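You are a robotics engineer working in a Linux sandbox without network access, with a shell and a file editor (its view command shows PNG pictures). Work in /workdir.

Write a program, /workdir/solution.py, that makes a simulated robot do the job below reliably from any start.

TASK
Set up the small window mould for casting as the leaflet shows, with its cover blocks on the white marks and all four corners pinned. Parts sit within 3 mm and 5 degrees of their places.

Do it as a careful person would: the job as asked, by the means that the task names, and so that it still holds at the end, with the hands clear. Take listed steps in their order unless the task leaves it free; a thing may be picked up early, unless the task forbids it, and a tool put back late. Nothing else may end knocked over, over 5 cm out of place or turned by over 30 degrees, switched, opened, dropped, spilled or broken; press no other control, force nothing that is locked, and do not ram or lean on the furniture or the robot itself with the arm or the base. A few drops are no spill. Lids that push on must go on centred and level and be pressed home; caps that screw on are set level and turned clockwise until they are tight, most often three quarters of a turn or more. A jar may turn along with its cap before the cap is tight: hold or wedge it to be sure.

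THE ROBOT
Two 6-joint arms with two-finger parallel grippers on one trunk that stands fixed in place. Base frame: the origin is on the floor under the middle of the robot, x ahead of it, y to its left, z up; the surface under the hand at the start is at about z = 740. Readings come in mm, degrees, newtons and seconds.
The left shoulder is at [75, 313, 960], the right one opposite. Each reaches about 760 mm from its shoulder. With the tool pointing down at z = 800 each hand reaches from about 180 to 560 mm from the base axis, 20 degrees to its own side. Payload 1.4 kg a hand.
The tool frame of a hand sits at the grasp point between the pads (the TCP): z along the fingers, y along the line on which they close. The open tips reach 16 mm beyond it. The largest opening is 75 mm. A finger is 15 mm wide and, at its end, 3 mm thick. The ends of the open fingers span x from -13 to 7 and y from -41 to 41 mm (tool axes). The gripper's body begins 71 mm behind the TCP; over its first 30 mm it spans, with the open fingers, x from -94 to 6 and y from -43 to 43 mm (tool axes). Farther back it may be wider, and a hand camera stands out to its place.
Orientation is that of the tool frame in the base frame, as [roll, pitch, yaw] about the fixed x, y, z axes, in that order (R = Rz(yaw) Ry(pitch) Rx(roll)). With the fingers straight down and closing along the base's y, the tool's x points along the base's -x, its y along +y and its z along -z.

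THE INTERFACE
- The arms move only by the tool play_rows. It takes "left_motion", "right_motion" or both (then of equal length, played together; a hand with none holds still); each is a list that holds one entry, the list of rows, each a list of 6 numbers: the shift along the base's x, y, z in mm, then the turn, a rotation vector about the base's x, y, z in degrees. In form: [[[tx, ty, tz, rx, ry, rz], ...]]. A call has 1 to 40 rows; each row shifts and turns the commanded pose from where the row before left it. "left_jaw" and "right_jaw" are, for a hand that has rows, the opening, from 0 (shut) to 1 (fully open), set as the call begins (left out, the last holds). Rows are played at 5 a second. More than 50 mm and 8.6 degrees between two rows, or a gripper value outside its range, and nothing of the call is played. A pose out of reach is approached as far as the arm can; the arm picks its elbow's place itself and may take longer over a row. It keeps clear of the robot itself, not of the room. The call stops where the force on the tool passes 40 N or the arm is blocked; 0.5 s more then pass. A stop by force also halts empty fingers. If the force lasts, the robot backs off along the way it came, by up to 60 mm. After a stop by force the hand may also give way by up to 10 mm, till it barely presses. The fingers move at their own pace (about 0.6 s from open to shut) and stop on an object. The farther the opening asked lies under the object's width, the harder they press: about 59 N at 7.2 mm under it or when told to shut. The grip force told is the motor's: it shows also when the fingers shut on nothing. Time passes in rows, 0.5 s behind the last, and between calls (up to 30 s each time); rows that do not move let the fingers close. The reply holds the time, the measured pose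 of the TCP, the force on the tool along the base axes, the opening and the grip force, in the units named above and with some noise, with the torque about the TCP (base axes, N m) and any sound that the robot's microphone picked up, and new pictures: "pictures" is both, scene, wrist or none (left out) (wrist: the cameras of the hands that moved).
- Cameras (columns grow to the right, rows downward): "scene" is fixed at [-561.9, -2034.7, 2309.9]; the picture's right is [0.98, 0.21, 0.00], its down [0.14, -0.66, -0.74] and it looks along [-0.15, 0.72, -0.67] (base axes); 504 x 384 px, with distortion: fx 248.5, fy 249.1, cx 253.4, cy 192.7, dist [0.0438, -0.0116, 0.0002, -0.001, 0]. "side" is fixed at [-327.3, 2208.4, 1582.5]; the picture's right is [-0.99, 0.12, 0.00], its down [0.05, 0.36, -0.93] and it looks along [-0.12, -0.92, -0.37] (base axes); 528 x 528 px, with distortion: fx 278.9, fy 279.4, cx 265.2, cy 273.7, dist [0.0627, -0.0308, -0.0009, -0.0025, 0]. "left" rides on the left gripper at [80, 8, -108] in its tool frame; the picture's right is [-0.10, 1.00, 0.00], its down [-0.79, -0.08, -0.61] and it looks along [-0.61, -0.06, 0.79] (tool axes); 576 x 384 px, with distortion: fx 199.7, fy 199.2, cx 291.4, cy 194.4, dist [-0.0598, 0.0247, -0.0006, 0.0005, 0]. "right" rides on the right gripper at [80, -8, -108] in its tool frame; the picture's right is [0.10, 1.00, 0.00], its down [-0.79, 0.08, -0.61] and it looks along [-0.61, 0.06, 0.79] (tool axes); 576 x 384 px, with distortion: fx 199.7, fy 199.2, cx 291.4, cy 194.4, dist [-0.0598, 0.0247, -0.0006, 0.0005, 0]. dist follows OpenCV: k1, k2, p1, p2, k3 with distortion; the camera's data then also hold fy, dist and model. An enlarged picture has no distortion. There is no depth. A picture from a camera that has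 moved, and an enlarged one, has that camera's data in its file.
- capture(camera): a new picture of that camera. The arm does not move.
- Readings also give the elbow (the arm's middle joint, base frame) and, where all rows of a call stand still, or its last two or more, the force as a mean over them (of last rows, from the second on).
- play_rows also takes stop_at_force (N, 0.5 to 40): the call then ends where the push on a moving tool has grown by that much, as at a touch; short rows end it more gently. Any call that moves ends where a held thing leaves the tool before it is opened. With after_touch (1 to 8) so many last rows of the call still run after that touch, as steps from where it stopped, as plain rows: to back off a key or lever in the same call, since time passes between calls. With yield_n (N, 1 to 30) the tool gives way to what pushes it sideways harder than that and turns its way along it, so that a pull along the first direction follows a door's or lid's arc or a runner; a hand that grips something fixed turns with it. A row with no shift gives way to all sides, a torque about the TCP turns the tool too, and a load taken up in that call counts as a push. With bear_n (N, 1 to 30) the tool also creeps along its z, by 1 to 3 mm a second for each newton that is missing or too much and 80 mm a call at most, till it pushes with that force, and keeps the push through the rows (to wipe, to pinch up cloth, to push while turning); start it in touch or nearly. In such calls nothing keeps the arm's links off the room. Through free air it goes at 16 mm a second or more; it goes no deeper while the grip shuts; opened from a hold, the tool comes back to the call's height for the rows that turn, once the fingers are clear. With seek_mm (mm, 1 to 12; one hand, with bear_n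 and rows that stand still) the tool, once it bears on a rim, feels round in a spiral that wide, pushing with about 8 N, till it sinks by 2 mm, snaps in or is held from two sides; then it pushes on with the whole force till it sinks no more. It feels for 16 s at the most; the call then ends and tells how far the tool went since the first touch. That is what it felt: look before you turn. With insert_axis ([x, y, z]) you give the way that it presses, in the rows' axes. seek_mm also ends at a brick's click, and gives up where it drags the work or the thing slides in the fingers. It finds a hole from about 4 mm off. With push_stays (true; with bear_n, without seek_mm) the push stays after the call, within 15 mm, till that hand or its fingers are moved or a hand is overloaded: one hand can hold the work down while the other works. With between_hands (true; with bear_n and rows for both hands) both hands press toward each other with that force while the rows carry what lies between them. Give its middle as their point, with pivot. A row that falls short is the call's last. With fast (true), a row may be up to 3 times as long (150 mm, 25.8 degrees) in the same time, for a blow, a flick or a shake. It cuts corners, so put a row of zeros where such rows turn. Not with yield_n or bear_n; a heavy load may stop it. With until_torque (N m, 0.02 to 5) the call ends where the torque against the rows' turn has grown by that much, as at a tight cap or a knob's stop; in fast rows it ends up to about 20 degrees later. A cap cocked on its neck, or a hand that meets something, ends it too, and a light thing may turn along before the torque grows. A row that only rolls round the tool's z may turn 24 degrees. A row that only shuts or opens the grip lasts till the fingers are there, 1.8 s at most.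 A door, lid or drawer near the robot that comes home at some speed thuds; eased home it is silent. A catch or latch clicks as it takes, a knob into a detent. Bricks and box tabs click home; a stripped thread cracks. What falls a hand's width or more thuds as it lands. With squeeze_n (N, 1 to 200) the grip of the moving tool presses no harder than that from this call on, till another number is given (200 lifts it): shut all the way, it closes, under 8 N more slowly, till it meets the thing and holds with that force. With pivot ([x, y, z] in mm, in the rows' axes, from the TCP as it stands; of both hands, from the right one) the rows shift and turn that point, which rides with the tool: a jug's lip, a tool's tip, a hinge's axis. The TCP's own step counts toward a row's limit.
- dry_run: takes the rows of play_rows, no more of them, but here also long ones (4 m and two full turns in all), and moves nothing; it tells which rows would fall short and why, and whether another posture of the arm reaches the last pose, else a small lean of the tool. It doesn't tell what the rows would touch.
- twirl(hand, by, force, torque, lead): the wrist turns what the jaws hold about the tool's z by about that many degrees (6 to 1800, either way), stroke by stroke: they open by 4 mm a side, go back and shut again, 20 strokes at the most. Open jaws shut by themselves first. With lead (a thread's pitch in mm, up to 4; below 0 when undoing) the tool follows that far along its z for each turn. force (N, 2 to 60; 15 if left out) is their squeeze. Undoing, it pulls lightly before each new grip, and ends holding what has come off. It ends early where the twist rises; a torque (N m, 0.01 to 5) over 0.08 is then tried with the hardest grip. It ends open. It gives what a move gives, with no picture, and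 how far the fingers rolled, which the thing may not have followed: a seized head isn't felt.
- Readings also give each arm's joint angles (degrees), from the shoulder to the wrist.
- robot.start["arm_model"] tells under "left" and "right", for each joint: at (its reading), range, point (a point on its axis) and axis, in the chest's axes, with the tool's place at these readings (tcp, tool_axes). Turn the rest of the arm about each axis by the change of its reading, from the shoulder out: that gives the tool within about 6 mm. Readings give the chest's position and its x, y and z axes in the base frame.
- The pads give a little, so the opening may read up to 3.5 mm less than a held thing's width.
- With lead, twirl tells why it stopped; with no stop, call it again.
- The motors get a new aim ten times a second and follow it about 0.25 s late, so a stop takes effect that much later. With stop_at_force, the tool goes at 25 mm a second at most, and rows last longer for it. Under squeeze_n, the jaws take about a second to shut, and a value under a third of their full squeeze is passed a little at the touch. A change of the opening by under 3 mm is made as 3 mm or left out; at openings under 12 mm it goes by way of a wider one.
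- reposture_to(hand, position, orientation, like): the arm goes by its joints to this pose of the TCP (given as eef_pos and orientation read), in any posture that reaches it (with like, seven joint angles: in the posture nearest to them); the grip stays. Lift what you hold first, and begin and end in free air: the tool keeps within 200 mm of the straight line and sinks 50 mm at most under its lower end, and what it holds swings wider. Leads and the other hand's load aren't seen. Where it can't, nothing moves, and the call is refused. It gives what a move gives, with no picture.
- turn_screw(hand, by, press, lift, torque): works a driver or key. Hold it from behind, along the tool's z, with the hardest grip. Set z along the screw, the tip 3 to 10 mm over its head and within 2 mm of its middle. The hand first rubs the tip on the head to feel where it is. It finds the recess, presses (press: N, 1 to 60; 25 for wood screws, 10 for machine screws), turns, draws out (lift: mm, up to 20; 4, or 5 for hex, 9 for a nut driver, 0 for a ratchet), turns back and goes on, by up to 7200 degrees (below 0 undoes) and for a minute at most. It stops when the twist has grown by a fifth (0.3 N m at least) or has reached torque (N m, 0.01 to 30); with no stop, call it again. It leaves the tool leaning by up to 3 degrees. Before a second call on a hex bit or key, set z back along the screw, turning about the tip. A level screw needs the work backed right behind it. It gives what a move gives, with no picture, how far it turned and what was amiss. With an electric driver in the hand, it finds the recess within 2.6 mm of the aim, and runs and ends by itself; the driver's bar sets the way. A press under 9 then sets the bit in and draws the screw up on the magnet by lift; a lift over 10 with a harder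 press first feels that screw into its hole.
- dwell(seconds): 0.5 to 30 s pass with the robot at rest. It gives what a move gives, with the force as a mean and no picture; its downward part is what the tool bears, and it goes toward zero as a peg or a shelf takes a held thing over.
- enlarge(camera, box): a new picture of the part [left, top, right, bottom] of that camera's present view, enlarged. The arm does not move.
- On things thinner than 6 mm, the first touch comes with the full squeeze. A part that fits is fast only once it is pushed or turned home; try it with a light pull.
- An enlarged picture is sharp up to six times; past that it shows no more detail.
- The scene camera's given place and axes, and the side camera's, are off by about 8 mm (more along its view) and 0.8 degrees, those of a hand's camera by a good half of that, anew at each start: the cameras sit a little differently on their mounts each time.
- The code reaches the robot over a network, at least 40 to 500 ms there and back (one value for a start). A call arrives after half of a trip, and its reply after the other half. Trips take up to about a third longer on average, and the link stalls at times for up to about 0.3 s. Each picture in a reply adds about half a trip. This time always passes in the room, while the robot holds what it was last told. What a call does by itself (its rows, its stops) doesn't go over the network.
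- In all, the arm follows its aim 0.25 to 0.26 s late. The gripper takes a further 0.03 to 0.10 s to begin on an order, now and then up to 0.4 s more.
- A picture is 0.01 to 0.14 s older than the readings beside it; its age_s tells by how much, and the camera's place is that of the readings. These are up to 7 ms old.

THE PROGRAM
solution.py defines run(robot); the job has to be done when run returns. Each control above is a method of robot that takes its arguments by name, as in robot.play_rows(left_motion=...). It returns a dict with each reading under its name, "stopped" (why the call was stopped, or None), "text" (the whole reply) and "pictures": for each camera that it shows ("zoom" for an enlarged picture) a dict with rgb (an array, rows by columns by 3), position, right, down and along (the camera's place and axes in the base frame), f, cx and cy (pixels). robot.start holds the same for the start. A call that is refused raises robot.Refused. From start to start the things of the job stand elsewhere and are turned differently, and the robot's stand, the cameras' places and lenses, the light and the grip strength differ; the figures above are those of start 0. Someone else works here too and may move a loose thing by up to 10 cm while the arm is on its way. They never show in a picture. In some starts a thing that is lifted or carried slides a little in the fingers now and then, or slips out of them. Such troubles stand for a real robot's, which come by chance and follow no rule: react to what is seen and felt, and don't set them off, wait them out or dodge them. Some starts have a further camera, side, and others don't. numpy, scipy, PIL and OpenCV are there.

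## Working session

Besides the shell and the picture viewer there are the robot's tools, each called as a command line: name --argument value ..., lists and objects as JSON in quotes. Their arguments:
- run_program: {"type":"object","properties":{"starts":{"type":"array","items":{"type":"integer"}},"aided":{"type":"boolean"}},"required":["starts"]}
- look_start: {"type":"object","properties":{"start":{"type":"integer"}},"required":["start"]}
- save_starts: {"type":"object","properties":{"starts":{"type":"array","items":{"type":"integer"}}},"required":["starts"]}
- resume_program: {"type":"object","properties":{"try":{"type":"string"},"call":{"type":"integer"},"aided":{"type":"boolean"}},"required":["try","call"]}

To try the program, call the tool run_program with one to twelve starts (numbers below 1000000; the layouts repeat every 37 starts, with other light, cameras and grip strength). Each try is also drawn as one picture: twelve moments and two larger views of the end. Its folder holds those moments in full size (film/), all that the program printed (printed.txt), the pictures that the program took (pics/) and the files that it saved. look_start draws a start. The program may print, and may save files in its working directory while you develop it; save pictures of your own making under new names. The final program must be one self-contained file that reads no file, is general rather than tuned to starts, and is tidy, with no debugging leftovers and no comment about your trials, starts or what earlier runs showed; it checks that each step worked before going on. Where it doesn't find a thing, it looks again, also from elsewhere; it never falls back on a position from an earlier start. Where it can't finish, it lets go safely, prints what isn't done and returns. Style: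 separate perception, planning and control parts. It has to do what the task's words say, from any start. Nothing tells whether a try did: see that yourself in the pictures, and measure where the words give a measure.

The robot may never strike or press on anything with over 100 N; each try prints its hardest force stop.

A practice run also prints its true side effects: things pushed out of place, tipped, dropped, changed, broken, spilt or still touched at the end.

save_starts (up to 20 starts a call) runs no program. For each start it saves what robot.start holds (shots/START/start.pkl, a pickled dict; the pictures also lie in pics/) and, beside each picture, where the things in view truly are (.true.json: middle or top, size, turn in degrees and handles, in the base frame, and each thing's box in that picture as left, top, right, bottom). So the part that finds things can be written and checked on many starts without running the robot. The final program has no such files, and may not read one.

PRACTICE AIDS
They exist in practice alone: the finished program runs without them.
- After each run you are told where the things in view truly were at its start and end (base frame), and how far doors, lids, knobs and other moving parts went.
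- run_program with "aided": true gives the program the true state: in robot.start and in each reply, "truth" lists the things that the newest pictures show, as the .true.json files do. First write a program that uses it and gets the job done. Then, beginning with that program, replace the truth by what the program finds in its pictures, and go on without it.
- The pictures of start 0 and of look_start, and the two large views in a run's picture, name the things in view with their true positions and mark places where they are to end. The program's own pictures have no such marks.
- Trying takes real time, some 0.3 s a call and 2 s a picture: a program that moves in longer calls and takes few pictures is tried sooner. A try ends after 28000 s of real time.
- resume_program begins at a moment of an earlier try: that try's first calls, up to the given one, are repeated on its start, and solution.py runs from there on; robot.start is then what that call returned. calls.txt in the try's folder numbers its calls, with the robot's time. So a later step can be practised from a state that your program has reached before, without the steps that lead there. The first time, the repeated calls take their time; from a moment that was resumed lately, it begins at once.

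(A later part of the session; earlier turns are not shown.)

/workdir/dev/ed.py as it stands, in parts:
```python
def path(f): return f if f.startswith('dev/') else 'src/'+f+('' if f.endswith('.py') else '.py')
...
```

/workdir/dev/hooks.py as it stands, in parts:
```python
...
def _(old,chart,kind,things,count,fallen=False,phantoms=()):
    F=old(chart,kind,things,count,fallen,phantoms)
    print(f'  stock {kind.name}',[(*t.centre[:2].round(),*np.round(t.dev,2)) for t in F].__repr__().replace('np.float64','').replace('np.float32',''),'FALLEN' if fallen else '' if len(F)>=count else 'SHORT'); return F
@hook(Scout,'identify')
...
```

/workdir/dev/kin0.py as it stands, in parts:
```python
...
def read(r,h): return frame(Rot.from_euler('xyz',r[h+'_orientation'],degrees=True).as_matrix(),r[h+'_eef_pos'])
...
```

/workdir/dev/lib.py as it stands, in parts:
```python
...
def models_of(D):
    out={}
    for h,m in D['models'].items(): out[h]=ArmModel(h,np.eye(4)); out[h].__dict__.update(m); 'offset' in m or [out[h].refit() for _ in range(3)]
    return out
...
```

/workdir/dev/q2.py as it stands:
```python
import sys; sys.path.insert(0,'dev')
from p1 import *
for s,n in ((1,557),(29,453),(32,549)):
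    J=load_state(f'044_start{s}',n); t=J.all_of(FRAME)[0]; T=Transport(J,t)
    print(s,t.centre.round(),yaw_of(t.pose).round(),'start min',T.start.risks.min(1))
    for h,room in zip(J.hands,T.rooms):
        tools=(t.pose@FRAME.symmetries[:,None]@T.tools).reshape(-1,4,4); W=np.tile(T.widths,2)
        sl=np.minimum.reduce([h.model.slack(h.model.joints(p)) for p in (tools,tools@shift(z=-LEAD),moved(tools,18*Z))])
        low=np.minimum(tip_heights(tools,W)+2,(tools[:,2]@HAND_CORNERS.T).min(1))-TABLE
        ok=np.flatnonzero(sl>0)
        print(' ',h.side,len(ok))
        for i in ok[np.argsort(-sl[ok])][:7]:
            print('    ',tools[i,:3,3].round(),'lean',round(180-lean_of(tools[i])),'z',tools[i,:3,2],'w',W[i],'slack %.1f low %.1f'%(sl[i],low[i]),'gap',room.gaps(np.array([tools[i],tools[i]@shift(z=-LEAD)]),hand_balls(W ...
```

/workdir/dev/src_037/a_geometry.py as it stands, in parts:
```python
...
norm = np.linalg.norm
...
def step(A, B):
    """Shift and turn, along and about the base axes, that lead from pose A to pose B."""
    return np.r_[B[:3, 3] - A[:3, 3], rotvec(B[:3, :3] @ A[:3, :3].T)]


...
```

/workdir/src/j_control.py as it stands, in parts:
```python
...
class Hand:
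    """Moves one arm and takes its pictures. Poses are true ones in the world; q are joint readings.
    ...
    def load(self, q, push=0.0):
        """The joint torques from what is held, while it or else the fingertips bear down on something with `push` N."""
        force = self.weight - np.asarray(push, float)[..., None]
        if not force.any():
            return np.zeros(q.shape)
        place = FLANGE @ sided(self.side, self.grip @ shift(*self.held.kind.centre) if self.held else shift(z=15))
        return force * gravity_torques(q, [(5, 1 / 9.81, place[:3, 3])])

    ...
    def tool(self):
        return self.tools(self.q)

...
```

```bash
cd /workdir && export OMP_NUM_THREADS=1; sed -i 's/t=J.all_of(FRAME)\[0\]; /t=(J.all_of(FRAME) or J.lost)[0]; /' dev/q2.py; python dev/q2.py
```

```text
1 [263. -17.   5.] 80.0 start min [inf inf]
  left 9
     [210.  -8.  16.] lean 54 z [ 0.8  -0.13 -0.59] w 15 slack 32.8 low 5.0 gap [-14.68 -10.76] [ 31.  68.  63.  -5. 105.  16.]
     [212.  -8.  14.] lean 54 z [ 0.8  -0.13 -0.59] w 15 slack 31.6 low 3.3 gap [-12.92 -12.52] [ 31.  69.  62.  -5. 105.  15.]
     [216.  -9.  12.] lean 54 z [ 0.8  -0.13 -0.59] w 15 slack 29.8 low 0.9 gap [-15.17 -14.87] [ 31.  70.  60.  -4. 105.  15.]
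     [211.  -8.  17.] lean 48 z [ 0.73 -0.12 -0.67] w 15 slack 21.1 low 9.3 gap [-14.36   9.05] [ 31.  71.  52.   9. 103.  17.]
     [232. -11.  16.] lean 54 z [ 0.8  -0.13 -0.59] w 15 slack 20.3 low 5.0 gap [-14.59 -10.75] [ 30.  74.  51.   1. 105.  15.]
     [213.  -8.  15.] lean 48 z [ 0.73 -0.12 -0.67] w 15 slack 19.7 low 7.3 gap [-16.36   7.04] [ 30.  72.  50.   9. 103.  17.]
     [234. -12.  14.] lean 54 z [ 0.8  -0.13 -0.59] w 15 slack 18.6 low 3.3 gap [-13.31 -12.51] [ 30.  75.  49.   2. 105.  15.]
  right 0
29 [278. -16.   5.] 90.0 start min [inf inf]
  left 3
     [224. -16.  16.] lean 54 z [ 0.81 -0.   -0.59] w 15 slack 10.1 low 5.0 gap [-18.49 -10.84] [ 33.  81.  35.  15. 116.  23.]
     [226. -16.  14.] lean 54 z [ 0.81 -0.   -0.59] w 15 slack 7.6 low 3.3 gap [-16.17 -12.58] [ 33.  83.  33.  16. 116.  23.]
     [229. -16.  12.] lean 54 z [ 0.81 -0.   -0.59] w 15 slack 3.5 low 0.9 gap [-12.93 -14.88] [ 32.  85.  29.  18. 115.  23.]
  right 9
     [224. -16.  16.] lean 54 z [ 0.81 -0.   -0.59] w 15 slack 29.1 low 5.0 gap [-18.49 -10.84] [ 31.  72.  54.   3. 115.  19.]
     [226. -16.  14.] lean 54 z [ 0.81 -0.   -0.59] w 15 slack 27.7 low 3.3 gap [-16.17 -12.58] [ 31.  73.  53.   3. 115.  19.]
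     [229. -16.  12.] lean 54 z [ 0.81 -0.   -0.59] w 15 slack 25.8 low 0.9 gap [-12.93 -14.88] [ 31.  74.  51.   4. 115.  18.]
     [224. -16.  17.] lean 48 z [ 0.74 -0.   -0.67] w 15 slack 15.2 low 9.3 gap [-14.91   8.94] [ 30.  77.  40.  18. 112.  20.]
     [246. -16.  16.] lean 54 z [ 0.81 -0.   -0.59] w 15 slack 14.9 low 5.0 gap [-16.36 -10.83] [ 30.  79.  40.  10. 114.  18.]
     [227. -16.  15.] lean 48 z [ 0.74 -0.   -0.67] w 15 slack 13.4 low 7.3 gap [-16.11   6.94] [ 30.  78.  39.  19. 112.  20.]
     [248. -16.  14.] lean 54 z [ 0.81 -0.   -0.59] w 15 slack 12.7 low 3.3 gap [-16.98 -12.57] [ 30.  80.  38.  11. 114.  18.]
32 [280.   9.   5.] 89.0 start min [inf inf]
  left 9
     [226.  10.  16.] lean 54 z [ 0.81 -0.01 -0.59] w 15 slack 26.4 low 5.0 gap [-16.75 -10.75] [ 33.  69.  60.  -5. 117.  22.]
     [228.  10.  14.] lean 54 z [ 0.81 -0.01 -0.59] w 15 slack 25.1 low 3.3 gap [-14.32 -12.52] [ 32.  70.  59.  -4. 117.  22.]
     [231.  10.  12.] lean 54 z [ 0.81 -0.01 -0.59] w 15 slack 23.3 low 0.9 gap [-11.09 -14.87] [ 32.  71.  57.  -4. 117.  22.]
     [226.  10.  17.] lean 48 z [ 0.74 -0.01 -0.67] w 15 slack 13.4 low 9.3 gap [-14.35   9.05] [ 32.  73.  48.  10. 114.  24.]
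     [248.   9.  16.] lean 54 z [ 0.81 -0.01 -0.59] w 15 slack 12.9 low 5.0 gap [-16.23 -10.74] [ 31.  75.  47.   2. 116.  21.]
     [228.  10.  15.] lean 48 z [ 0.74 -0.01 -0.67] w 15 slack 11.6 low 7.3 gap [-16.36   7.05] [ 32.  74.  46.  11. 114.  24.]
     [250.   9.  14.] lean 54 z [ 0.81 -0.01 -0.59] w 15 slack 10.8 low 3.3 gap [-14.36 -13.05] [ 31.  76.  45.   3. 116.  21.]
  right 3
     [226.  10.  16.] lean 54 z [ 0.81 -0.01 -0.59] w 15 slack 12.8 low 5.0 gap [-16.75 -10.75] [ 33.  80.  38.  13. 117.  20.]
     [228.  10.  14.] lean 54 z [ 0.81 -0.01 -0.59] w 15 slack 10.5 low 3.3 gap [-14.32 -12.52] [ 33.  81.  35.  14. 117.  20.]
     [231.  10.  12.] lean 54 z [ 0.81 -0.01 -0.59] w 15 slack 6.9 low 0.9 gap [-11.09 -14.87] [ 33.  83.  32.  16. 117.  20.]
```

```bash
cd /workdir && export OMP_NUM_THREADS=1; cat dev/s.py | head -40; for s in 5 16; do echo "== $s"; grep -n "^MOVE\|^[a-z]\|IDENT\|picked\|CHECK\|^STOP" runs/044_start$s/log.txt | cut -c1-140 | head -40; done
```

```text
# compact summary of logs: python dev/s.py RUN [starts...]   (K=kind filter)
import sys,glob,re,os
run=sys.argv[1]; K=os.environ.get('K','')
for d in sorted(glob.glob(f'runs/{run}_start*'),key=lambda d:int(d.split('start')[1])):
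    if sys.argv[2:] and d.split('start')[1] not in sys.argv[2:]: continue
    out=[]; cur=None; err=''
    for l in open(d+'/log.txt'):
        l=l.rstrip(); c=lambda s:re.sub(r'\s+',' ',s).replace('[ ','[').replace(' ]',']').replace('. ',' ').replace('.]',']').replace('.,',',')
        if l.startswith('MOVE'):
            m=re.match(r'MOVE (\d+) (\w+) (\w+) (\w)\w+ risk(\S+) (\[.*?\]) lean(\d+) -> (\[.*?\]) lean(\d+) (\w+).*askew(\d)',l)
            out.append(f"{m[1]} {m[3] if m[3]!='wall' else m[2]} {m[4]}{m[5]}{'*'*int(m[11])} {c(m[6])}{m[7]}>{c(m[8])}{m[9]}{'' if m[10]=='goal' else ' '+m[10]}")
        elif l.startswith('      measure'): err=c(l[l.find(' err'):]).split(' yaw')[0] if ' err' in l else ''
        elif l.startswith('  lower'):
            if 'False' in l: out[-1]+=' F'+c(l.split('False ')[1]).rsplit(' ',3)[0]+']'
        elif l.startswith('  CHECK') and not out[-1][0].isdigit(): out.append('  '+c(l))
        elif l.startswith('  CHECK'): out[-1]+=' ok' if float(c(l).split('[')[-1].split()[0])<2 and float(c(l).split()[-1][:-1])<3 else ' OFF'+c(l.split('off ')[1])+err
        elif l.startswith('  stock'):
            if 'SHORT' in l or out: out.append('  '+c(l)[:90])
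        elif l.startswith(('    ','STATE','  picked')): pass
        elif l.startswith(('wall {','STOP','RECOVER')): pass
        else: out.append('  '+c(l)[:200])
    if K: out=[o for o in out if o.startswith(' ') or any(k in o.split()[1] for k in K.split(','))]
    if os.environ.get('B'): out=[o for o in out if not(o.endswith(' ok') and ' F[' not in o)]
    print('==',d.split('_')[1]); print('\n'.join(out))
== 5
11:MOVE 75 cover block right risk9.7 [ 140. -276.] lean0 -> [-29. -19.] lean0 stage grip[-0.5  0.  14.5] askew0
16:  picked 86 opening 25.6
24:  CHECK 102 off [ 1.7 -1.2  0.1] [2.1 0.3]
26:MOVE 102 cover block left risk4.3 [-27. -21.] lean0 -> [ 92. 100.] lean0 goal grip[-0.5  0.  14.5] askew0
31:  picked 112 opening 19.6
42:  CHECK 128 off [ 1.1 -0.1  0. ] [1.1 0.1]
44:MOVE 128 cover block right risk11.2 [ 193. -271.] lean24 -> [ -1. -11.] lean24 stage grip[ 0.7  0.  16.2] askew0
49:  picked 139 opening 25.8
50:STOP 140 stopped in row 24 (right hand): the held thing left the tool; the commanded pose is now the measured one
51:the right arm stopped: stopped in row 24 (right hand): the held thing left the tool; the commanded pose is now the measured one
53:the right arm stopped: its fingers are empty
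63:  IDENT 155 no cover block at [-141.  -55.   14.]
66:  IDENT 159 no cover block at [ 140. -169.   11.]
69:  IDENT 163 no cover block at [125. 149.  11.]
77:  IDENT 176 no cover block at [-136.  143.   13.]
78:MOVE 176 cover block right risk6.2 [ 192. -178.] lean24 -> [  92. -100.] lean24 goal grip[ 0.7  0.  16.2] askew0
83:  picked 186 opening 19.3
94:  CHECK 202 off [ 0.  -0.5  0. ] [0.5 0.1]
96:no cover block can be taken to its place
107:  IDENT 216 cover block at [ 392. -232.    3.] z-axis [-0. -0.  1.] err[-1.   0.1  0.5] yaw0 tilt0
108:no cover block can be taken to its place
119:  IDENT 230 cover block at [ 392. -232.    3.] z-axis [-0. -0.  1.] err[-1.1 -0.   0.5] yaw0 tilt0
120:no cover block can be taken to its place
150:calls 279 t 949.4 cpu 172 placed 2
151:wall {'reposture_to': 1, 'nreposture_to': 3, 'play_rows': 264, 'nplay_rows': 166, 'play_rowsP': 85, 'nplay_rowsP': 93, 'enlarge': 8, 'ne
== 16
11:MOVE 75 cover block right risk10.1 [  52. -464.] lean6 -> [-39. -65.] lean6 stage grip[-0.2  0.  14.5] askew0
16:  picked 85 opening 19.5
24:  CHECK 101 off [-1.5 -1.   0. ] [1.9 0.2]
26:MOVE 101 cover block left risk4.6 [-41. -66.] lean12 -> [ 92. 100.] lean12 goal grip[ 0.1  0.  16.4] askew0
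31:  picked 111 opening 19.5
42:  CHECK 127 off [-0.2 -0.8  0. ] [0.8 0.1]
46:MOVE 131 cover block right risk8.2 [ 219. -442.] lean36 -> [  92. -100.] lean36 goal grip[ 7.7  0.  11.2] askew0
51:  picked 141 opening 19.1
63:  CHECK 163 off [1.  0.7 0. ] [1.2 0.3]
67:MOVE 166 cover block right risk5.4 [ 173. -460.] lean48 -> [-92. 100.] lean48 goal grip[ 1.7  0.  15.5] askew0
72:  picked 176 opening 19.1
83:  CHECK 190 off [ 0.7 -0.2  0. ] [0.7 0.2]
87:MOVE 193 cover block right risk26.4 [ 290. -267.] lean56 -> [ 141. -263.] lean56 stage grip[ 3.  -3.1 18.7] askew1
92:a cover block is not where it was
103:  IDENT 218 cover block at [ 292. -249.    3.] z-axis [-0. -0.  1.] err[-0.2  1.1  0.5] yaw-0 tilt0
106:MOVE 221 cover block right risk24.9 [ 291. -249.] lean56 -> [ 106. -333.] lean56 stage grip[ 0.5 -0.6 19.3] askew1
111:STOP 230 stopped in row 1 (right hand): the held thing left the tool; the commanded pose is now the measured one
112:a cover block is not where it was
123:  IDENT 246 cover block at [ 292. -234.    3.] z-axis [-0.  0.  1.] err[-1.   0.5  0.5] yaw-0 tilt0
126:MOVE 249 cover block right risk30.1 [ 292. -233.] lean56 -> [ 148. -241.] lean56 stage grip[ 3.1  4.8 22.7] askew1
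131:a cover block is not where it was
142:  IDENT 274 cover block at [ 307. -233.    3.] z-axis [-0. -0.  1.] err[-0.3  0.6  0.5] yaw-0 tilt0
143:no cover block can be taken to its place
154:  IDENT 288 cover block at [ 306. -234.    3.] z-axis [-0.  0.  1.] err[-0.7  0.2  0.5] yaw0 tilt0
157:MOVE 291 cover block right risk29.9 [ 306. -234.] lean62 -> [ -29. -467.] lean62 stage grip[ 3.3  3.3 21.2] askew1
162:STOP 299 stopped in row 19 (right hand): the force on the tool passed its limit at 40 N (the readings are from after the stop); the comm
163:the right arm stopped: stopped in row 19 (right hand): the force on the tool passed its limit at 40 N (the readings are from after the s
168:MOVE 304 cover block right risk31.8 [ 306. -234.] lean62 -> [ -59. -463.] lean62 stage grip[ 3.3  3.3 21.2] askew1
173:a cover block is not where it was
184:  IDENT 328 cover block at [ 314. -247.    3.] z-axis [0. 0. 1.] err[-0.4  0.1  0.5] yaw0 tilt0
185:no cover block can be taken to its place
196:  IDENT 342 cover block at [ 314. -246.    3.] z-axis [-0.  0.  1.] err[-0.5  0.7  0.5] yaw0 tilt0
197:no cover block can be taken to its place
200:calls 342 t 1134.0 cpu 244 placed 3
201:wall {'reposture_to': 2, 'nreposture_to': 3, 'play_rows': 354, 'nplay_rows': 205, 'play_rowsP': 96, 'nplay_rowsP': 98, 'enlarge': 20, 'n
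```

```bash
cd /workdir && export OMP_NUM_THREADS=1; for s in 11 15 19; do echo "== $s"; grep -n "^MOVE\|^[a-z]\|IDENT\|picked\|CHECK\|^STOP" runs/044_start$s/log.txt | awk '/MOVE.*corner pin/{f=1} f' | cut -c1-130 | head -42; done
```

```text
== 11
434:MOVE 771 corner pin left risk7.1 [ 39. 478.] lean50 -> [ 128. -164.] lean40 goal grip[-4.7  0.  19.7] askew0
439:  picked 781 opening 15.9
452:  CHECK 805 off [-0.5 -1.  -0.9] [1.3 0.1]
454:MOVE 805 corner pin left risk11.9 [191. 180.] lean28 -> [  68. -223.] lean28 stage grip[ 5.2  0.  11.6] askew0
459:  picked 814 opening 16.4
467:  CHECK 831 off [-0.9 -0.1  0. ] [0.9 0.7]
471:MOVE 835 corner pin right risk5.5 [  67. -222.] lean43 -> [-128. -164.] lean48 goal grip[-5.3  0.  19. ] askew0
476:  picked 844 opening 15.9
489:  CHECK 867 off [-0.8 -1.5 -0.4] [1.7 0.3]
493:MOVE 871 corner pin left risk6.2 [319. 188.] lean41 -> [128. 164.] lean52 goal grip[-5.6  0.  18.7] askew0
498:  picked 881 opening 16.2
511:  CHECK 906 off [ 0.4 -0.  -1.3] [0.8 0.2]
515:MOVE 909 corner pin left risk8.4 [253. 376.] lean40 -> [-128.  164.] lean62 goal grip[-6.2  0.  17.8] askew0
520:a corner pin is not where it was
531:  IDENT 934 corner pin at [264. 382.   4.] z-axis [-0.4  0.9 -0. ] err[-0.1 -0.4 -0.1] yaw-40 tilt91
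534:MOVE 937 corner pin left risk9.1 [264. 382.] lean44 -> [-128.  164.] lean56 goal grip[-5.9  0.  18.3] askew0
539:a corner pin is not where it was
550:  IDENT 962 corner pin at [274. 385.   4.] z-axis [ 0.  1. -0.] err[-0.6  0.4 -0.1] yaw-52 tilt91
551:MOVE 962 corner pin left risk14.5 [274. 385.] lean31 -> [ -88. -211.] lean10 stage grip[ 5.9  0.  13.6] askew0
556:a corner pin is not where it was
567:  IDENT 986 corner pin at [305. 384.   4.] z-axis [ 0.  1. -0.] err[ 0.2 -0.6 -0.1] yaw39 tilt91
568:MOVE 986 corner pin left risk14.2 [305. 384.] lean30 -> [ 33. 284.] lean0 stage grip[-7.   0.  14.7] askew0
573:  picked 995 opening 16.7
580:  CHECK 1006 off [-3.   2.1  0. ] [2.7 1.5]
584:MOVE 1009 corner pin left risk6.5 [ 32. 287.] lean52 -> [-128.  164.] lean40 goal grip[-4.7  0.  19.7] askew0
589:  picked 1019 opening 16.2
600:  CHECK 1037 off [-0.2 -0.2 -0.8] [0.6 0.4]
602:calls 1038 t 3188.6 cpu 298 placed 19
603:wall {'reposture_to': 1, 'nreposture_to': 2, 'play_rows': 1291, 'nplay_rows': 697, 'play_rowsP': 190, 'nplay_rowsP': 196, 'enl
== 15
400:MOVE 721 corner pin left risk15.0 [173. 171.] lean21 -> [  4. 273.] lean6 stage grip[-0.5 10.1 11. ] askew1
405:  picked 730 opening 45.1
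414:  IDENT 745 corner pin at [  6. 269.   4.] z-axis [-1. -0. -0.] err[ 0.8  0.9 -0.1] yaw-19 tilt91
415:  CHECK 745 off [ 1.7 -4.2  0. ] [4.3 0. ]
419:MOVE 748 corner pin left risk5.5 [  5. 270.] lean50 -> [128. 164.] lean40 goal grip[-4.7  0.  19.7] askew0
424:  picked 757 opening 16.2
437:  CHECK 784 off [ 0.1  0.9 -0.5] [1. 0.]
441:MOVE 787 corner pin left risk14.3 [259. 161.] lean47 -> [-54. 423.] lean45 stage grip[ 4.1  0.  10.1] askew0
446:  picked 797 opening 16.2
455:  CHECK 814 off [ 4.5 -1.1  0.1] [4.2 1.5]
457:MOVE 814 corner pin left risk6.0 [-50. 422.] lean35 -> [ 128. -164.] lean56 goal grip[ 4.9  0.  18.3] askew0
462:  picked 823 opening 16.3
473:  CHECK 845 off [-0.6  1.7 -0.3] [1.8 0.1]
477:MOVE 848 corner pin left risk22.7 [331. 299.] lean56 -> [  -7. -228.] lean56 stage grip[-2.9  0.9 22.3] askew1
482:a corner pin is not where it was
493:  IDENT 872 corner pin at [341. 307.   4.] z-axis [-0.9  0.4 -0. ] err[ 1.1 -0.3 -0.1] yaw-26 tilt91
494:MOVE 872 corner pin left risk23.9 [317. 153.] lean44 -> [ 36. 256.] lean45 stage grip[-0.5 -2.8 22.2] askew1
499:a corner pin is not where it was
510:  IDENT 896 corner pin at [328. 149.   4.] z-axis [-1.   0.2 -0. ] err[-1.6  0.6 -0.1] yaw90 tilt91
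511:no corner pin can be taken to its place
522:  IDENT 910 corner pin at [338. 308.   4.] z-axis [-0.9  0.4 -0. ] err[-1.5  0.7 -0.1] yaw69 tilt91
527:  IDENT 916 corner pin at [329. 149.   4.] z-axis [-1.   0.2 -0. ] err[-0.4  0.2 -0.1] yaw-50 tilt91
533:no corner pin can be taken to its place
544:  IDENT 939 corner pin at [329. 149.   4.] z-axis [-1.   0.2 -0. ] err[-0.3  0.9 -0.1] yaw-90 tilt91
547:  IDENT 942 no corner pin at [149. 164.   8.]
552:  IDENT 948 corner pin at [340. 307.   4.] z-axis [-0.9  0.4 -0. ] err[ 0.1 -0.9 -0.1] yaw78 tilt91
560:MOVE 960 corner pin left risk24.8 [327. 149.] lean56 -> [-24. 209.] lean46 stage grip[-1.3 -3.1 21.8] askew1
565:a corner pin is not where it was
576:  IDENT 984 corner pin at [349. 155.   4.] z-axis [-0.2  1.  -0. ] err[   1.4 -158.    -0.1] yaw39 tilt91
577:no corner pin can be taken to its place
588:  IDENT 998 corner pin at [346. 155.   4.] z-axis [-0.2  1.  -0. ] err[-1.8  0.4 -0.1] yaw48 tilt91
598:  IDENT 1012 corner pin at [346. 155.   4.] z-axis [-0.2  1.  -0. ] err[  -0.9 -158.3   -0.1] yaw-72 tilt91
601:MOVE 1016 corner pin left risk25.3 [347. 155.] lean60 -> [-89. 214.] lean6 stage grip[ 3.8 -2.3 20.1] askew1
606:STOP 1024 stopped in row 18 (left hand): the force on the tool passed its limit at 40 N (the readings are from after the stop)
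607:the left arm stopped: stopped in row 18 (left hand): the force on the tool passed its limit at 40 N (the readings are from aft
611:calls 1026 t 3141.8 cpu 366 placed 17
612:wall {'reposture_to': 1, 'nreposture_to': 3, 'play_rows': 1295, 'nplay_rows': 674, 'play_rowsP': 200, 'nplay_rowsP': 210, 'enl
== 19
393:MOVE 670 corner pin left risk5.9 [144. 230.] lean34 -> [ 128. -164.] lean56 goal grip[ 4.9  0.  18.3] askew0
398:  picked 680 opening 16.0
409:  CHECK 702 off [ 0.1  1.  -0.2] [1.  0.6]
411:MOVE 702 corner pin left risk12.0 [ 82. 418.] lean10 -> [ 54. 417.] lean10 stage grip[ 5.9  0.  10.9] askew0
416:  picked 711 opening 16.2
425:  CHECK 725 off [-0.1 -2.4  0.4] [2.1 1.3]
429:MOVE 728 corner pin left risk5.5 [ 55. 414.] lean47 -> [128. 164.] lean44 goal grip[-5.   0.  19.4] askew0
434:  picked 737 opening 16.2
447:  CHECK 762 off [ 0.1  0.3 -0.7] [0.5 0.2]
451:MOVE 765 corner pin left risk12.7 [232. 174.] lean25 -> [-83. 379.] lean20 stage grip[-6.6  0.  12.5] askew0
456:  picked 774 opening 16.5
465:  CHECK 789 off [ 0.3 -1.7  0. ] [1.6 2. ]
469:MOVE 792 corner pin left risk5.7 [-83. 377.] lean52 -> [-128.  164.] lean40 goal grip[-4.7  0.  19.7] askew0
474:  picked 801 opening 16.0
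485:  CHECK 820 off [-0.9  0.7  0.1] [1.1 0.3]
489:MOVE 823 corner pin left risk22.3 [334. 305.] lean56 -> [ -56. -210.] lean17 stage grip[ 1.   4.2 19.7] askew1
494:a corner pin is not where it was
558:  IDENT 949 no corner pin at [141. 169.   7.]
561:calls 949 t 3113.6 cpu 263 placed 18
562:wall {'reposture_to': 1, 'nreposture_to': 2, 'play_rows': 1260, 'nplay_rows': 624, 'play_rowsP': 212, 'nplay_rowsP': 205, 'enl
```

```bash
cd /workdir && export OMP_NUM_THREADS=1; sed -n 515,520p runs/044_start11/log.txt | cut -c1-170;  sed -n 534,539p runs/044_start11/log.txt | cut -c1-170; sed -n 551,556p runs/044_start11/log.txt | cut -c1-170; cat dev/cc.py | head -20; Q=1 python dev/cc.py runs/044_start11 910 919; Q=1 python dev/cc.py runs/044_start11 965 971;  sed -n 489,558p runs/044_start19/log.txt | grep -v "look" | cut -c1-170
```

```text
MOVE 909 corner pin left risk8.4 [253. 376.] lean40 -> [-128.  164.] lean62 goal grip[-6.2  0.  17.8] askew0
    settle 912 x1 [-2.2 -0.9 -2.1  0.1  0.5  0. ]
    look 914 l free
      measure n204 sup0.84 sc64 d[-0.5  0.2  0.1 -0.1 -0.  -0.5] sig[0.7 0.7 0.3] cam[-0.1 -0.4 -0.4] err[-1.1 -0.3 -0.1] yaw-1 tilt91
    settle 916 x2 [-0.5 -0.2  2.  -0.1 -0.2 -0. ]
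a corner pin is not where it was
MOVE 937 corner pin left risk9.1 [264. 382.] lean44 -> [-128.  164.] lean56 goal grip[-5.9  0.  18.3] askew0
    settle 940 x1 [ 0.7 -0.7  0.1 -0.1 -0.1 -0. ]
    look 942 l free
      measure n189 sup0.85 sc61 d[ 1.2  0.7 -0.1  0.   0.   0.7] sig[0.7 0.7 0.3] cam[0.  0.3 0.3] err[ 0.8  0.8 -0.2] yaw-0 tilt91
    settle 944 x2 [-0.3 -0.4  1.3 -0.2  0.1 -0. ]
a corner pin is not where it was
MOVE 962 corner pin left risk14.5 [274. 385.] lean31 -> [ -88. -211.] lean10 stage grip[ 5.9  0.  13.6] askew0
    settle 965 x1 [ 0.4 -0.3 -2.   0.1 -0.1 -0.1]
    look 967 l free
      measure n285 sup0.76 sc78 d[-1.1 -0.6  0.1 -0.3  0.   0.9] sig[0.7 1.  0.3] cam[-0.4  0.3 -0.7] err[-1.6 -0.2  0. ] yaw1 tilt91
    settle 968 x1 [ 0.7  0.9 -0.  -0.1  0.3  0.1]
a corner pin is not where it was
# python dev/cc.py runs/X from to : per-call data
import sys; sys.path.insert(0,'dev')
from lib import *
np.set_printoptions(precision=1,suppress=True,linewidth=200)
D=pickle.load(open(sys.argv[1]+'/data.pkl','rb')); Ms=models_of(D)
for a,b in zip(sys.argv[2::2],sys.argv[3::2]):
  for c in D['calls']:
    if int(a)<=c['n']<=int(b):
        T=c['tool']; M=Ms[c['side']]; want=c['aim']-c['bias']+c['load']/Hand.STIFFNESS
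        lag=step(M.tool(want,c['load']),M.tool(c['q'],c['load']))
        print(c['n'],c['side'][0],'.'.join(x for x in c['by'] if x in('travel','settle','glide','set_jaw','shoot','close_on','resync','lower','let_go','thread')),'tcp',T[:3,3],'lag',lag,'F',c['force'],'op',c['opening'],'bias',c['bias'],*(['q',c['q']] if os.environ.get('Q') else []))
910 l set_jaw tcp [181.3 263.4 141.8] lag [ 2.1  0.6  3.4  0.  -0.4  0.1] F [0.4, -0.9, 0.5] op 27.1 bias [-0.1 -0.1 -0.3  0.  -0.2 -0.1] q [ -2.2  55.7  44.5  67.8  96.9 -33.3]
911 l travel tcp [245.2 339.2  41.1] lag [-0.5 -0.3 -0.4 -0.3  0.2 -0.2] F [5.0, 0.1, -1.0] op 27.1 bias [-0.1 -0.1 -0.3  0.  -0.2 -0.1] q [ -7.9  61.7  61.5  37.5 125.4 110.8]
912 l settle.glide tcp [247.9 340.4  43.6] lag [ 2.2  0.9  2.1 -0.1 -0.4  0. ] F [0.0, 0.2, 0.0] op 27.1 bias [-0.1 -0.1 -0.3  0.  -0.2 -0.1] q [ -7.9  61.7  61.1  37.2 125.6 111. ]
913 l shoot tcp [247.8 340.7  43.7] lag [ 0.4  0.4  0.6  0.  -0.1  0. ] F [3.4, 0.4, 0.6] op 27.1 bias [-0.  -0.1  0.   0.1 -0.  -0.1] q [ -8.   61.7  61.2  37.2 125.6 110.9]
915 l settle.glide tcp [245.2 346.4  34. ] lag [-1.9  0.2  0.4 -0.1  0.3 -0. ] F [-4.1, -0.1, 0.2] op 27.1 bias [-0.  -0.1  0.   0.1 -0.  -0.1] q [ -8.7  62.4  61.9  35.7 125.2 109.5]
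916 l settle.glide tcp [247.6 346.5  31.7] lag [ 0.5  0.2 -2.   0.1  0.2 -0. ] F [-4.5, -0.1, 0.7] op 27.1 bias [ 0.   0.2 -0.3 -0.   0.  -0. ] q [ -8.6  63.2  60.8  35.8 125.4 109.5]
917 l glide tcp [253.8 361.5  19.5] lag [ 1.7  0.3  4.6  0.1 -0.4 -0. ] F [2.6, -0.6, 0.3] op 27.1 bias [ 0.  -0.1  0.  -0.2 -0.   0. ] q [-10.2  66.1  58.4  33.8 124.7 107.8]
918 l close_on.set_jaw tcp [254.1 362.5  20.1] lag [ 2.   1.3  5.2  0.1 -0.6  0.1] F [0.1, -0.5, 0.7] op 0.0 bias [ 0.  -0.1  0.  -0.2 -0.   0. ] q [-10.3  66.   58.4  33.6 124.7 107.9]
919 l let_go.set_jaw tcp [253.6 362.1  19.8] lag [ 1.5  0.9  4.9  0.1 -0.4  0.1] F [-2.3, -0.5, 0.0] op 26.9 bias [ 0.  -0.1  0.  -0.2 -0.   0. ] q [-10.3  66.   58.3  33.9 124.7 107.9]
965 l settle.glide tcp [248.9 383.4  48.1] lag [-0.4  0.2  2.  -0.1  0.2  0.2] F [-5.5, -3.4, -0.4] op 26.9 bias [-0.  -0.3  0.1 -0.3  0.   0.2] q [-22.7  61.4  61.1  26.9  87.1  70.7]
966 l shoot tcp [249.4 383.7  48.7] lag [ 0.4  0.3  1.   0.  -0.   0. ] F [-3.6, -2.5, -0.6] op 26.9 bias [ 0.  -0.2  0.2 -0.7 -0.   0.1] q [-22.7  61.4  60.9  26.9  87.   70.7]
968 l settle.glide tcp [252.8 383.   37.4] lag [-0.7 -1.   0.   0.1 -0.3 -0.1] F [0.0, -0.2, -0.5] op 26.9 bias [ 0.  -0.2  0.2 -0.7 -0.   0.1] q [-22.5  62.9  60.6  25.3  87.1  71.7]
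969 l glide tcp [267.3 388.4  19.1] lag [ 1.6  0.7  2.7  0.2 -0.5  0. ] F [-3.4, -0.7, 1.0] op 26.9 bias [-0.   0.2 -0.7  0.1  0.1  0.1] q [-22.4  69.3  52.3  27.1  87.3  71.9]
970 l close_on.set_jaw tcp [270.1 388.8  23.1] lag [ 4.5  1.1  6.7  0.2 -1.4  0. ] F [-2.4, -0.6, 0.5] op 0.0 bias [-0.   0.2 -0.7  0.1  0.1  0.1] q [-22.4  69.   52.4  26.5  87.   72. ]
971 l let_go.set_jaw tcp [268.9 388.9  22. ] lag [ 3.2  1.2  5.6  0.2 -1.   0.1] F [-4.1, -1.8, 0.6] op 26.9 bias [-0.   0.2 -0.7  0.1  0.1  0.1] q [-22.5  69.1  52.2  26.9  87.1  72. ]
MOVE 823 corner pin left risk22.3 [334. 305.] lean56 -> [ -56. -210.] lean17 stage grip[ 1.   4.2 19.7] askew1
    settle 826 x1 [ 1.  -0.6  1.3 -0.  -0.2 -0.1]
      measure n206 sup0.89 sc75 d[ 0.2  1.6 -0.1  0.1 -0.  -0.1] sig[0.7 1.  0.3] cam[ 0.4 -0.5  0.7] err[-1.7 -0.2 -0.1] yaw-88 tilt91
    settle 829 x1 [-0.4 -0.9 -0.3 -0.   0.1  0.1]
a corner pin is not where it was
STATE 833 cpu 212
  stock corner pin [] FALLEN
  stock corner pin [] FALLEN
STATE 875 cpu 230
  stock corner pin [] FALLEN
STATE 909 cpu 246
  stock corner pin [((139.0), (167.0), (0.61), (0.49))] FALLEN
      measure n109 sup0.67 sc23 d[ 1.9  1.6  3.1  5.1 -0.7 -6.2] sig[1.  0.7 2.2] cam[ 0.  0. -0.] err[ 14.4  -5.2 -39.3] yaw75 tilt0
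      measure n212 sup0.42 sc7 d[  -3.9    8.2   -3.2   -3.5    9.2 -115.3] sig[0.4 0.6 0.8] cam[ 0. -0. -0.] err[  1.   17.2 -41.1] yaw-54 tilt0
  IDENT 949 no corner pin at [141. 169.   7.]
```

```bash
cd /workdir && cat src/k_scout.py
```

```text
# ============================================================================ the job: getting about and looking

class Missing(Trouble):
    """A thing is not where it was thought to be."""

    def __init__(self, thing):
        super().__init__(f'a {thing.kind.name} is not where it was')
        self.thing = thing


class Scout:
    """Keeps the picture of the room, moves the hands through it and looks around."""

    ABOVE_ALL = 75.0

    def __init__(self, robot):
        self.hands = [Hand(robot, side) for side in SIDES]
        self.rng = np.random.default_rng(0)
        self.trunk, self.mould, self.is_bare = Thing(TRUNK, np.eye(4)), None, None
        self.things, self.phantoms, self.floor = [self.trunk], [], self.ABOVE_ALL
        self.set_world(flat(400, 50, 745))

    def set_world(self, origin):
        for hand in self.hands:
            hand.model.robot_place = inv(origin) @ hand.model.robot_place
        self.trunk.pose = inv(origin) @ self.trunk.pose

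    @property
    def screens(self):
        return [(TRUNK.shape, self.trunk.pose, 8)]

    def other(self, hand):
        return self.hands[hand is self.hands[0]]

    def room(self, hand, skip=None, others_q=None):
        """What the hand has to keep clear of, with the other arm where it is or at the given joint readings."""
        other = self.other(hand)
        boxes = [(t.pose, t.kind.boxes) for t in self.things if t not in (hand.held, skip)]
        return Room(boxes + arm_boxes(other.model, other.q if others_q is None else others_q), self.floor)

    def balls(self, hand):
        balls = hand_balls(hand.opening)
        return np.vstack([balls, held_balls(hand.held.kind, hand.grip)]) if hand.held else balls

    def go(self, hand, goal, rest=3):
        """Takes the hand, with what it holds, to the goal's joint readings."""
        hand.nudge = np.eye(4)
        if np.abs(goal - hand.q).max() > 0.3:
            route = plan_route(hand, self.room(hand), self.balls(hand), goal, self.rng)
            if route is None:
                raise Trouble(f'the {hand.side} hand finds no free way')
            hand.travel(*route, rest=rest)

    def park(self, hand):
        if np.abs(hand.q - PARKED).max() > 6:
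            self.go(hand, PARKED)

    def take_turn(self, hand):
        """Makes way for this hand."""
        self.park(self.other(hand))
        hand.nudge = np.eye(4)

    def look(self, hand, focus=()):
        """A Shot; if it shows the mould, the camera's place is measured on it and the arm's model learns."""
        shot, other = hand.shoot(focus), self.other(hand)
        shot.add_hand(inv(shot.camera) @ other.tool, other.opening)
        shot.fixed = fix_camera(shot, self.things)
        if shot.fixed:
            hand.model.learn(hand.q, hand.load(hand.q), shot.camera, shot.cov)
            hand.believe(shot.camera)
        return shot

    def start_up(self):
        """Finds the mould, calibrates both arms on it and takes stock of the bench."""
        for hand in self.hands:
            hand.resync()
            hand.set_jaw(4)
        shots = {}
        for hand in self.hands:
            self.take_turn(hand)
            self.meet_mould(hand)
            shots[hand] = list(self.calibrate(hand))[2:]
        (read_a, true_a), (read_b, true_b) = (hand.model.anchor() for hand in self.hands)
        turn = rot('z', np.degrees(np.arctan2(*(true_b - true_a)[1::-1]) - np.arctan2(*(read_b - read_a)[1::-1])))
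        self.trunk.pose = frame(turn, (true_a + true_b - turn @ (read_a + read_b)) / 2)
        chart = self.survey(shots)
        for kind in (LONG_WALL, SHORT_WALL, FRAME, PIN_BLOCK, RACK, BAR, ROD, PIN, BLOCK):
            self.things += find_things(chart, kind, self.things, self.missing(kind))
        self.floor, self.is_bare = TABLE, chart.bareness()

    def meet_mould(self, hand):
        """Finds the mould with a camera whose place is still known only roughly."""
        middle = np.array([(x, y, 0.0) for x in (-60, 0, 60) for y in (-80, 0, 80)])
        room = self.room(hand)
        for attempt in range(8):
            poses = viewpoints(hand, room, middle * (1 + attempt / 3), (330, 420), self.rng, 60 + 500 // (1 + attempt) ** 2, 60)
            worth = view_worth(poses @ hand.model.seat, middle * 1.8, self.screens).sum(1)
            self.go(hand, hand.joints(poses[np.argmax(worth + 3 * -poses[:, 2, 2])]))
            shot = hand.shoot()
            pose = find_mould(shot)
            if pose is not None:
                if self.mould is None:
                    self.set_world(flat(*pose[:2, 3], 0, yaw_of(pose)))
                    self.mould = Thing(MOULD, np.eye(4))
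                    self.things += [self.mould, Thing(BENCH_BACK, np.eye(4))]
                return hand.model.learn(hand.q, 0.0, inv(pose) @ shot.camera, np.diag([0.5, 0.5, 0.5, 0.15, 0.15, 0.15]) ** 2)
        raise Trouble('the mould is nowhere to be seen')

    def calibrate(self, hand, views=9):
        """Looks at the mould from the postures about which the arm's model is the least sure."""
        for _ in range(2 * views):
            done = len(hand.model.sightings)
            if done >= views:
                return
            poses = viewpoints(hand, self.room(hand), MOULD_FEATURES, (200, 380), self.rng, 500, 50 if done < 4 else 25)
            poses = poses[np.argsort(-view_worth(poses @ hand.model.seat, MOULD_FEATURES, self.screens).sum(1).clip(0, 4.5), kind='stable')[:25]]
            qs = hand.joints(poses)
            unsure = np.array([np.sqrt(np.diag(hand.model.camera_spread(q)) @ (1, 1, 1, 9, 9, 9)) for q in qs])
            self.go(hand, qs[np.argmin(np.abs(unsure - 14))])
            shot = self.look(hand)
            if shot.fixed:
                yield shot
        if len(hand.model.sightings) < 5:
            raise Trouble(f'the {hand.side} camera does not make out the mould')

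    def best_view(self, hand, cells, wanted, taken, screens):
        """(worth, pose) of the viewpoint that shows the most of the wanted cells, away from the cameras taken so far."""
        targets = cells[self.rng.choice(len(cells), 200, p=wanted / wanted.sum())]
        poses = viewpoints(hand, self.room(hand), targets, (260, 400), self.rng, 400)
        if not len(poses):
            return 0.0, None
        cameras, share = poses @ hand.model.seat, 1 / (1 + np.abs(hand.joints(poses) - hand.q).max(1) / 400)
        for camera in taken:
            share *= np.minimum(0.5 + norm(cameras[:, :3, 3] - camera[:3, 3], axis=1) / 300, 1)
        best = np.argsort(-share * (view_worth(cameras, cells, self.screens) @ wanted))[:60 if screens else 1]
        worth = share[best] * (view_worth(cameras[best], cells, self.screens + screens) @ wanted)
        return worth.max(), poses[best[np.argmax(worth)]]

    def sweep(self, hand, cells, wanted, views, enough=3.0):
        """Shots that cover the wanted cells; what they show is struck off."""
        self.take_turn(hand)
        screens, taken = [(t.kind.shape, t.pose, 0) for t in self.things if t.goal is not None and t.kind in (LONG_WALL, SHORT_WALL)], []
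        for _ in range(views):
            worth, pose = self.best_view(hand, cells, wanted, taken, screens)
            if worth < enough:
                return
            self.go(hand, hand.joints(pose))
            shot = self.look(hand)
            taken.append(shot.camera)
            wanted *= 1 - 0.8 * view_worth(shot.camera[None], cells, self.screens)[0] * shot.shows(cells, self.things)
            yield shot

    def paint(self, hand, shots):
        """Tells the shots what the bench's wood looks like to this hand's camera."""
        hand.wood += [tones for tones in (wood_tones(shot, self.things) for shot in shots) if tones is not None]
        for shot in shots:
            shot.wood = np.median(hand.wood, axis=0)
        return shots

    def surface(self):
        """Places all over the bench, just above whatever is known to be there."""
        return np.c_[BENCH[:, :2], ground_map(self.things)(BENCH[:, :2]) + 6]

    def survey(self, earlier, cells=OFF_MOULD):
        """A Chart of these cells of the bench, from new shots and each hand's earlier ones."""
        shots = []
        for hand, side in zip(self.hands[::-1], (-1, 1)):
            wanted = (side * BENCH[:, 1] > -40) * cells * 1.0
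            shots += self.paint(hand, earlier.get(hand, []) + list(self.sweep(hand, self.surface(), wanted, 8)))
        return Chart(shots, self.trunk)

    def all_of(self, kind):
        return [thing for thing in self.things if thing.kind is kind]

    def open_goals(self, kind):
        return [goal for goal in kind.goals if not any(thing.goal is goal for thing in self.things)]

    def missing(self, kind):
        return max(len(kind.goals), 1) - len(self.all_of(kind))

    def nearest_hands(self, place):
        return sorted(self.hands, key=lambda hand: norm(place - hand.model.anchor()[1]))

    def look_at(self, hand, thing, cov=None, distances=(230, 350), least=20.0):
        """A Shot with close-ups of the thing's features, from where the hand sees them best; None if it can't.

        Views across the direction in which the thing's place is known worst, by its covariance, are preferred.
        """
        other, room = self.other(hand), self.room(hand)
        poses = viewpoints(hand, room, thing.centre[None], distances, self.rng, 1200, least)
        if other.held:
            side = np.sign(hand.model.anchor()[1][1] - other.model.anchor()[1][1])
            nearest = (side * carry(other.tool, [(0, 0, 0), (-44, 0, -166)])[:, 1]).max()
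            poses = poses[side * poses[:, 1, 3] > nearest + 130]
        if not len(poses):
            return None
        poses = poses[:150]
        cameras, groups = poses @ hand.model.seat, [group[::len(group) // 4 + 1] for group in thing.features]
        screens = self.screens + [(shape, other.tool, 8) for shape in (PALM, *FINGERS.values())]
        near = [(t.kind.shape, t.pose, -0.5) for t in self.things if t is self.mould
                or (t is not thing and t.kind in (FRAME, LONG_WALL, SHORT_WALL) and distances_between(t, thing).min() < 30)]
        shown = np.array([view_worth(cameras, group, screens + near).mean(1) for group in groups])
        worth = shown.min(0) + shown.mean(0) + 0.5 * view_worth(cameras, MOULD_FEATURES, screens).mean(1)
        if cov is not None:
            worth *= 1.3 - (unit(cameras[:, :3, 3] - thing.centre) @ np.linalg.eigh(cov[:3, :3])[1][:, -1]) ** 2
        self.go(hand, hand.joints(poses[np.argmax(worth / (1 + np.abs(hand.joints(poses) - hand.q).max(1) / 600))]))
        return self.look(hand, thing.features)

    def sight(self, shot, thing, cov, starts=None, least=0.45):
        """Measures the thing in a shot, as far as that shows it. Returns its covariance.

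        The thing counts as missing unless the `least` share of its edges is found.
        """
        if shot is None or shot.shows(carry(thing.pose, thing.kind.outline), self.things, thing).mean() < 0.06:
            return cov
        before = thing.pose, shot.camera
        fit, cov = measure(shot, thing, self.things, cov, starts)
        if fit.support < least - 0.1 * thing.kind.shape.endless:
            thing.pose, shot.camera = before
            raise Missing(thing)
        return cov

    def identify(self, thing):
        """Makes sure, by close looks, that a thing which may have tumbled is there, and how it lies."""
        cov, looks = loose_spread(thing), 0
        for hand in self.nearest_hands(thing.centre):
            self.take_turn(hand)
            for _ in range(2 - looks):
                shot = self.look_at(hand, thing, cov)
                if shot:
                    wide = cov + 0.1 * loose_spread(thing)
                    cov, looks = self.sight(shot, thing, wide, tumbled_poses(thing), least=0.55), looks + 1
            if looks == 2:
                break
        if thing.kind.small and not is_standing_pin(thing):
            bed_down(thing, cov, ground_map([other for other in self.things if other is not thing]))

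    def recover(self, chart, kind):
        """Takes up the missing things of a kind that the chart shows, however they lie. Tells whether there were any."""
        known = len(self.things)
        for thing in find_things(chart, kind, self.things, self.missing(kind) + 2, fallen=True, phantoms=self.phantoms):
            if self.missing(kind):
                with contextlib.suppress(Missing):
                    self.things.append(thing)
                    self.identify(thing)
                    if is_possible(thing, self.things[:-1], strict=False):
                        continue
                self.phantoms.append(self.things.pop())
        return len(self.things) > known

    def search_near(self, last):
        """Looks for a thing around the place where it was last."""
        kind, place, shots = last.kind, last.centre[:2], []
        near = norm(BENCH[:, :2] - place, axis=1) < 110 + kind.radius
        for hand in self.nearest_hands(last.centre) if near.any() else ():
            fresh = self.paint(hand, list(self.sweep(hand, self.surface()[near], np.ones(near.sum()), 4, enough=1.0)))
            shots += fresh
            if fresh and self.recover(Chart(shots, self.trunk, place - 150 - kind.radius, place + 150 + kind.radius), kind):
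                return
```

```bash
cd /workdir && export OMP_NUM_THREADS=1; cat > dev/pk.py <<'E'
# picks of small things: lean, lag before closing, outcome
import sys,re; sys.path.insert(0,'dev')
from lib import *
np.set_printoptions(precision=1,suppress=True,linewidth=200)
R=[]
for run in sys.argv[1:]:
  for d in sorted(glob.glob(f'runs/{run}_start*')):
    D=pickle.load(open(d+'/data.pkl','rb')); Ms=models_of(D); L=open(d+'/log.txt').read().split('\n')
    for i,l in enumerate(L):
        m=re.match(r'MOVE (\d+) (\w+) (\w+) (\w)\w+ risk(\S+) (\[.*?\]) lean(\d+) .*askew(\d)',l)
        if not m: continue
        C=[k for k,c in enumerate(D['calls']) if c['n']>int(m[1]) and 'close_on' in c['by']]
        nxt=[int(x.split()[1]) for x in L[i+1:] if x.startswith('MOVE')][:1] or [9999]
        if not C or D['calls'][C[0]]['n']>nxt[0]: continue
        c=D['calls'][C[0]-1]; M=Ms[c['side']]; want=c['aim']-c['bias']+c['load']/Hand.STIFFNESS
        lag=step(M.tool(want,c['load']),M.tool(c['q'],c['load'])); ok=any(x.startswith('  picked') for x in L[i+1:i+9])
        R.append((m[3],int(m[7]),int(m[8]),ok,lag[2],norm(lag[:2]),c['q'][2],d[5:],m[1]))
for k in ('block','pin','rod','bar','frame','wall'):
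    for lo,hi in ((0,25),(25,39),(39,47),(47,70)):
        S=[r for r in R if r[0]==k and lo<=r[1]<hi and not r[2]]
        if S: z=np.array([r[4] for r in S]); print(k,lo,hi,'n',len(S),'ok',sum(r[3] for r in S),'lagz %.1f±%.1f max %.1f'%(z.mean(),z.std(),z.max()),'fails',[(r[7],r[8],round(r[4],1),round(r[6])) for r in S if not r[3]].__repr__().replace('np.float64',''))
print('rough',[(r[0],r[1],r[3],round(float(r[4]),1)) for r in R if r[2]])
E
python dev/pk.py 037 044
```

```text
block 0 25 n 81 ok 81 lagz 0.3±1.2 max 3.2 fails []
block 25 39 n 8 ok 8 lagz 1.4±1.0 max 2.6 fails []
block 39 47 n 6 ok 6 lagz -0.8±1.8 max 1.1 fails []
block 47 70 n 4 ok 4 lagz 1.2±2.2 max 4.1 fails []
pin 0 25 n 9 ok 8 lagz 2.1±2.6 max 8.1 fails [('037_start2', '938', (8.1), 39)]
pin 25 39 n 19 ok 17 lagz -0.7±1.6 max 2.7 fails [('037_start2', '1021', (-5.0), 27), ('044_start11', '962', (2.7), 52)]
pin 39 47 n 17 ok 10 lagz 2.2±1.8 max 6.0 fails [('037_start19', '743', (3.5), 52), ('037_start3', '809', (1.9), 75), ('037_start8', '555', (1.9), 91), ('037_start8', '579', (2.5), 89), ('037_start8', '603', (2.4), 94), ('044_start11', '909', (4.6), 58), ('044_start11', '937', (6.0), 68)]
pin 47 70 n 12 ok 12 lagz 0.8±2.0 max 5.2 fails []
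rod 0 25 n 26 ok 26 lagz 0.5±1.1 max 2.2 fails []
rod 25 39 n 7 ok 6 lagz 1.3±3.1 max 6.4 fails [('037_start7', '235', (6.4), 53)]
rod 39 47 n 3 ok 2 lagz -0.6±1.5 max 0.6 fails [('037_start19', '261', (0.6), 42)]
rod 47 70 n 4 ok 3 lagz 1.9±2.1 max 4.8 fails [('037_start19', '229', (2.9), 43)]
bar 0 25 n 56 ok 56 lagz 0.2±1.3 max 3.7 fails []
bar 25 39 n 2 ok 2 lagz 0.7±0.0 max 0.8 fails []
frame 0 25 n 2 ok 2 lagz 0.1±1.4 max 1.5 fails []
frame 25 39 n 4 ok 4 lagz 0.9±3.9 max 6.3 fails []
frame 39 47 n 4 ok 4 lagz -0.7±2.5 max 2.4 fails []
wall 0 25 n 46 ok 46 lagz 0.5±1.2 max 2.6 fails []
wall 25 39 n 5 ok 5 lagz -0.1±0.2 max 0.2 fails []
wall 39 47 n 1 ok 1 lagz 1.5±0.0 max 1.5 fails []
rough [('block', 38, False, 0.2), ('block', 38, False, -1.7), ('block', 48, False, 5.1), ('block', 53, False, 3.3), ('block', 56, False, 1.7), ('block', 58, False, 3.5), ('block', 62, False, 2.4), ('pin', 53, False, 3.0), ('pin', 56, False, 1.0), ('block', 38, False, 2.2), ('block', 53, True, 1.4), ('block', 53, False, 2.5), ('block', 56, True, 2.9), ('pin', 21, True, 0.9), ('pin', 56, False, 5.5), ('pin', 44, False, 3.3), ('pin', 56, False, 3.4), ('block', 56, False, 2.7), ('block', 56, False, 5.1), ('block', 56, False, 4.0), ('block', 62, False, 4.3), ('pin', 56, False, 2.1), ('block', 48, True, 1.9)]
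```

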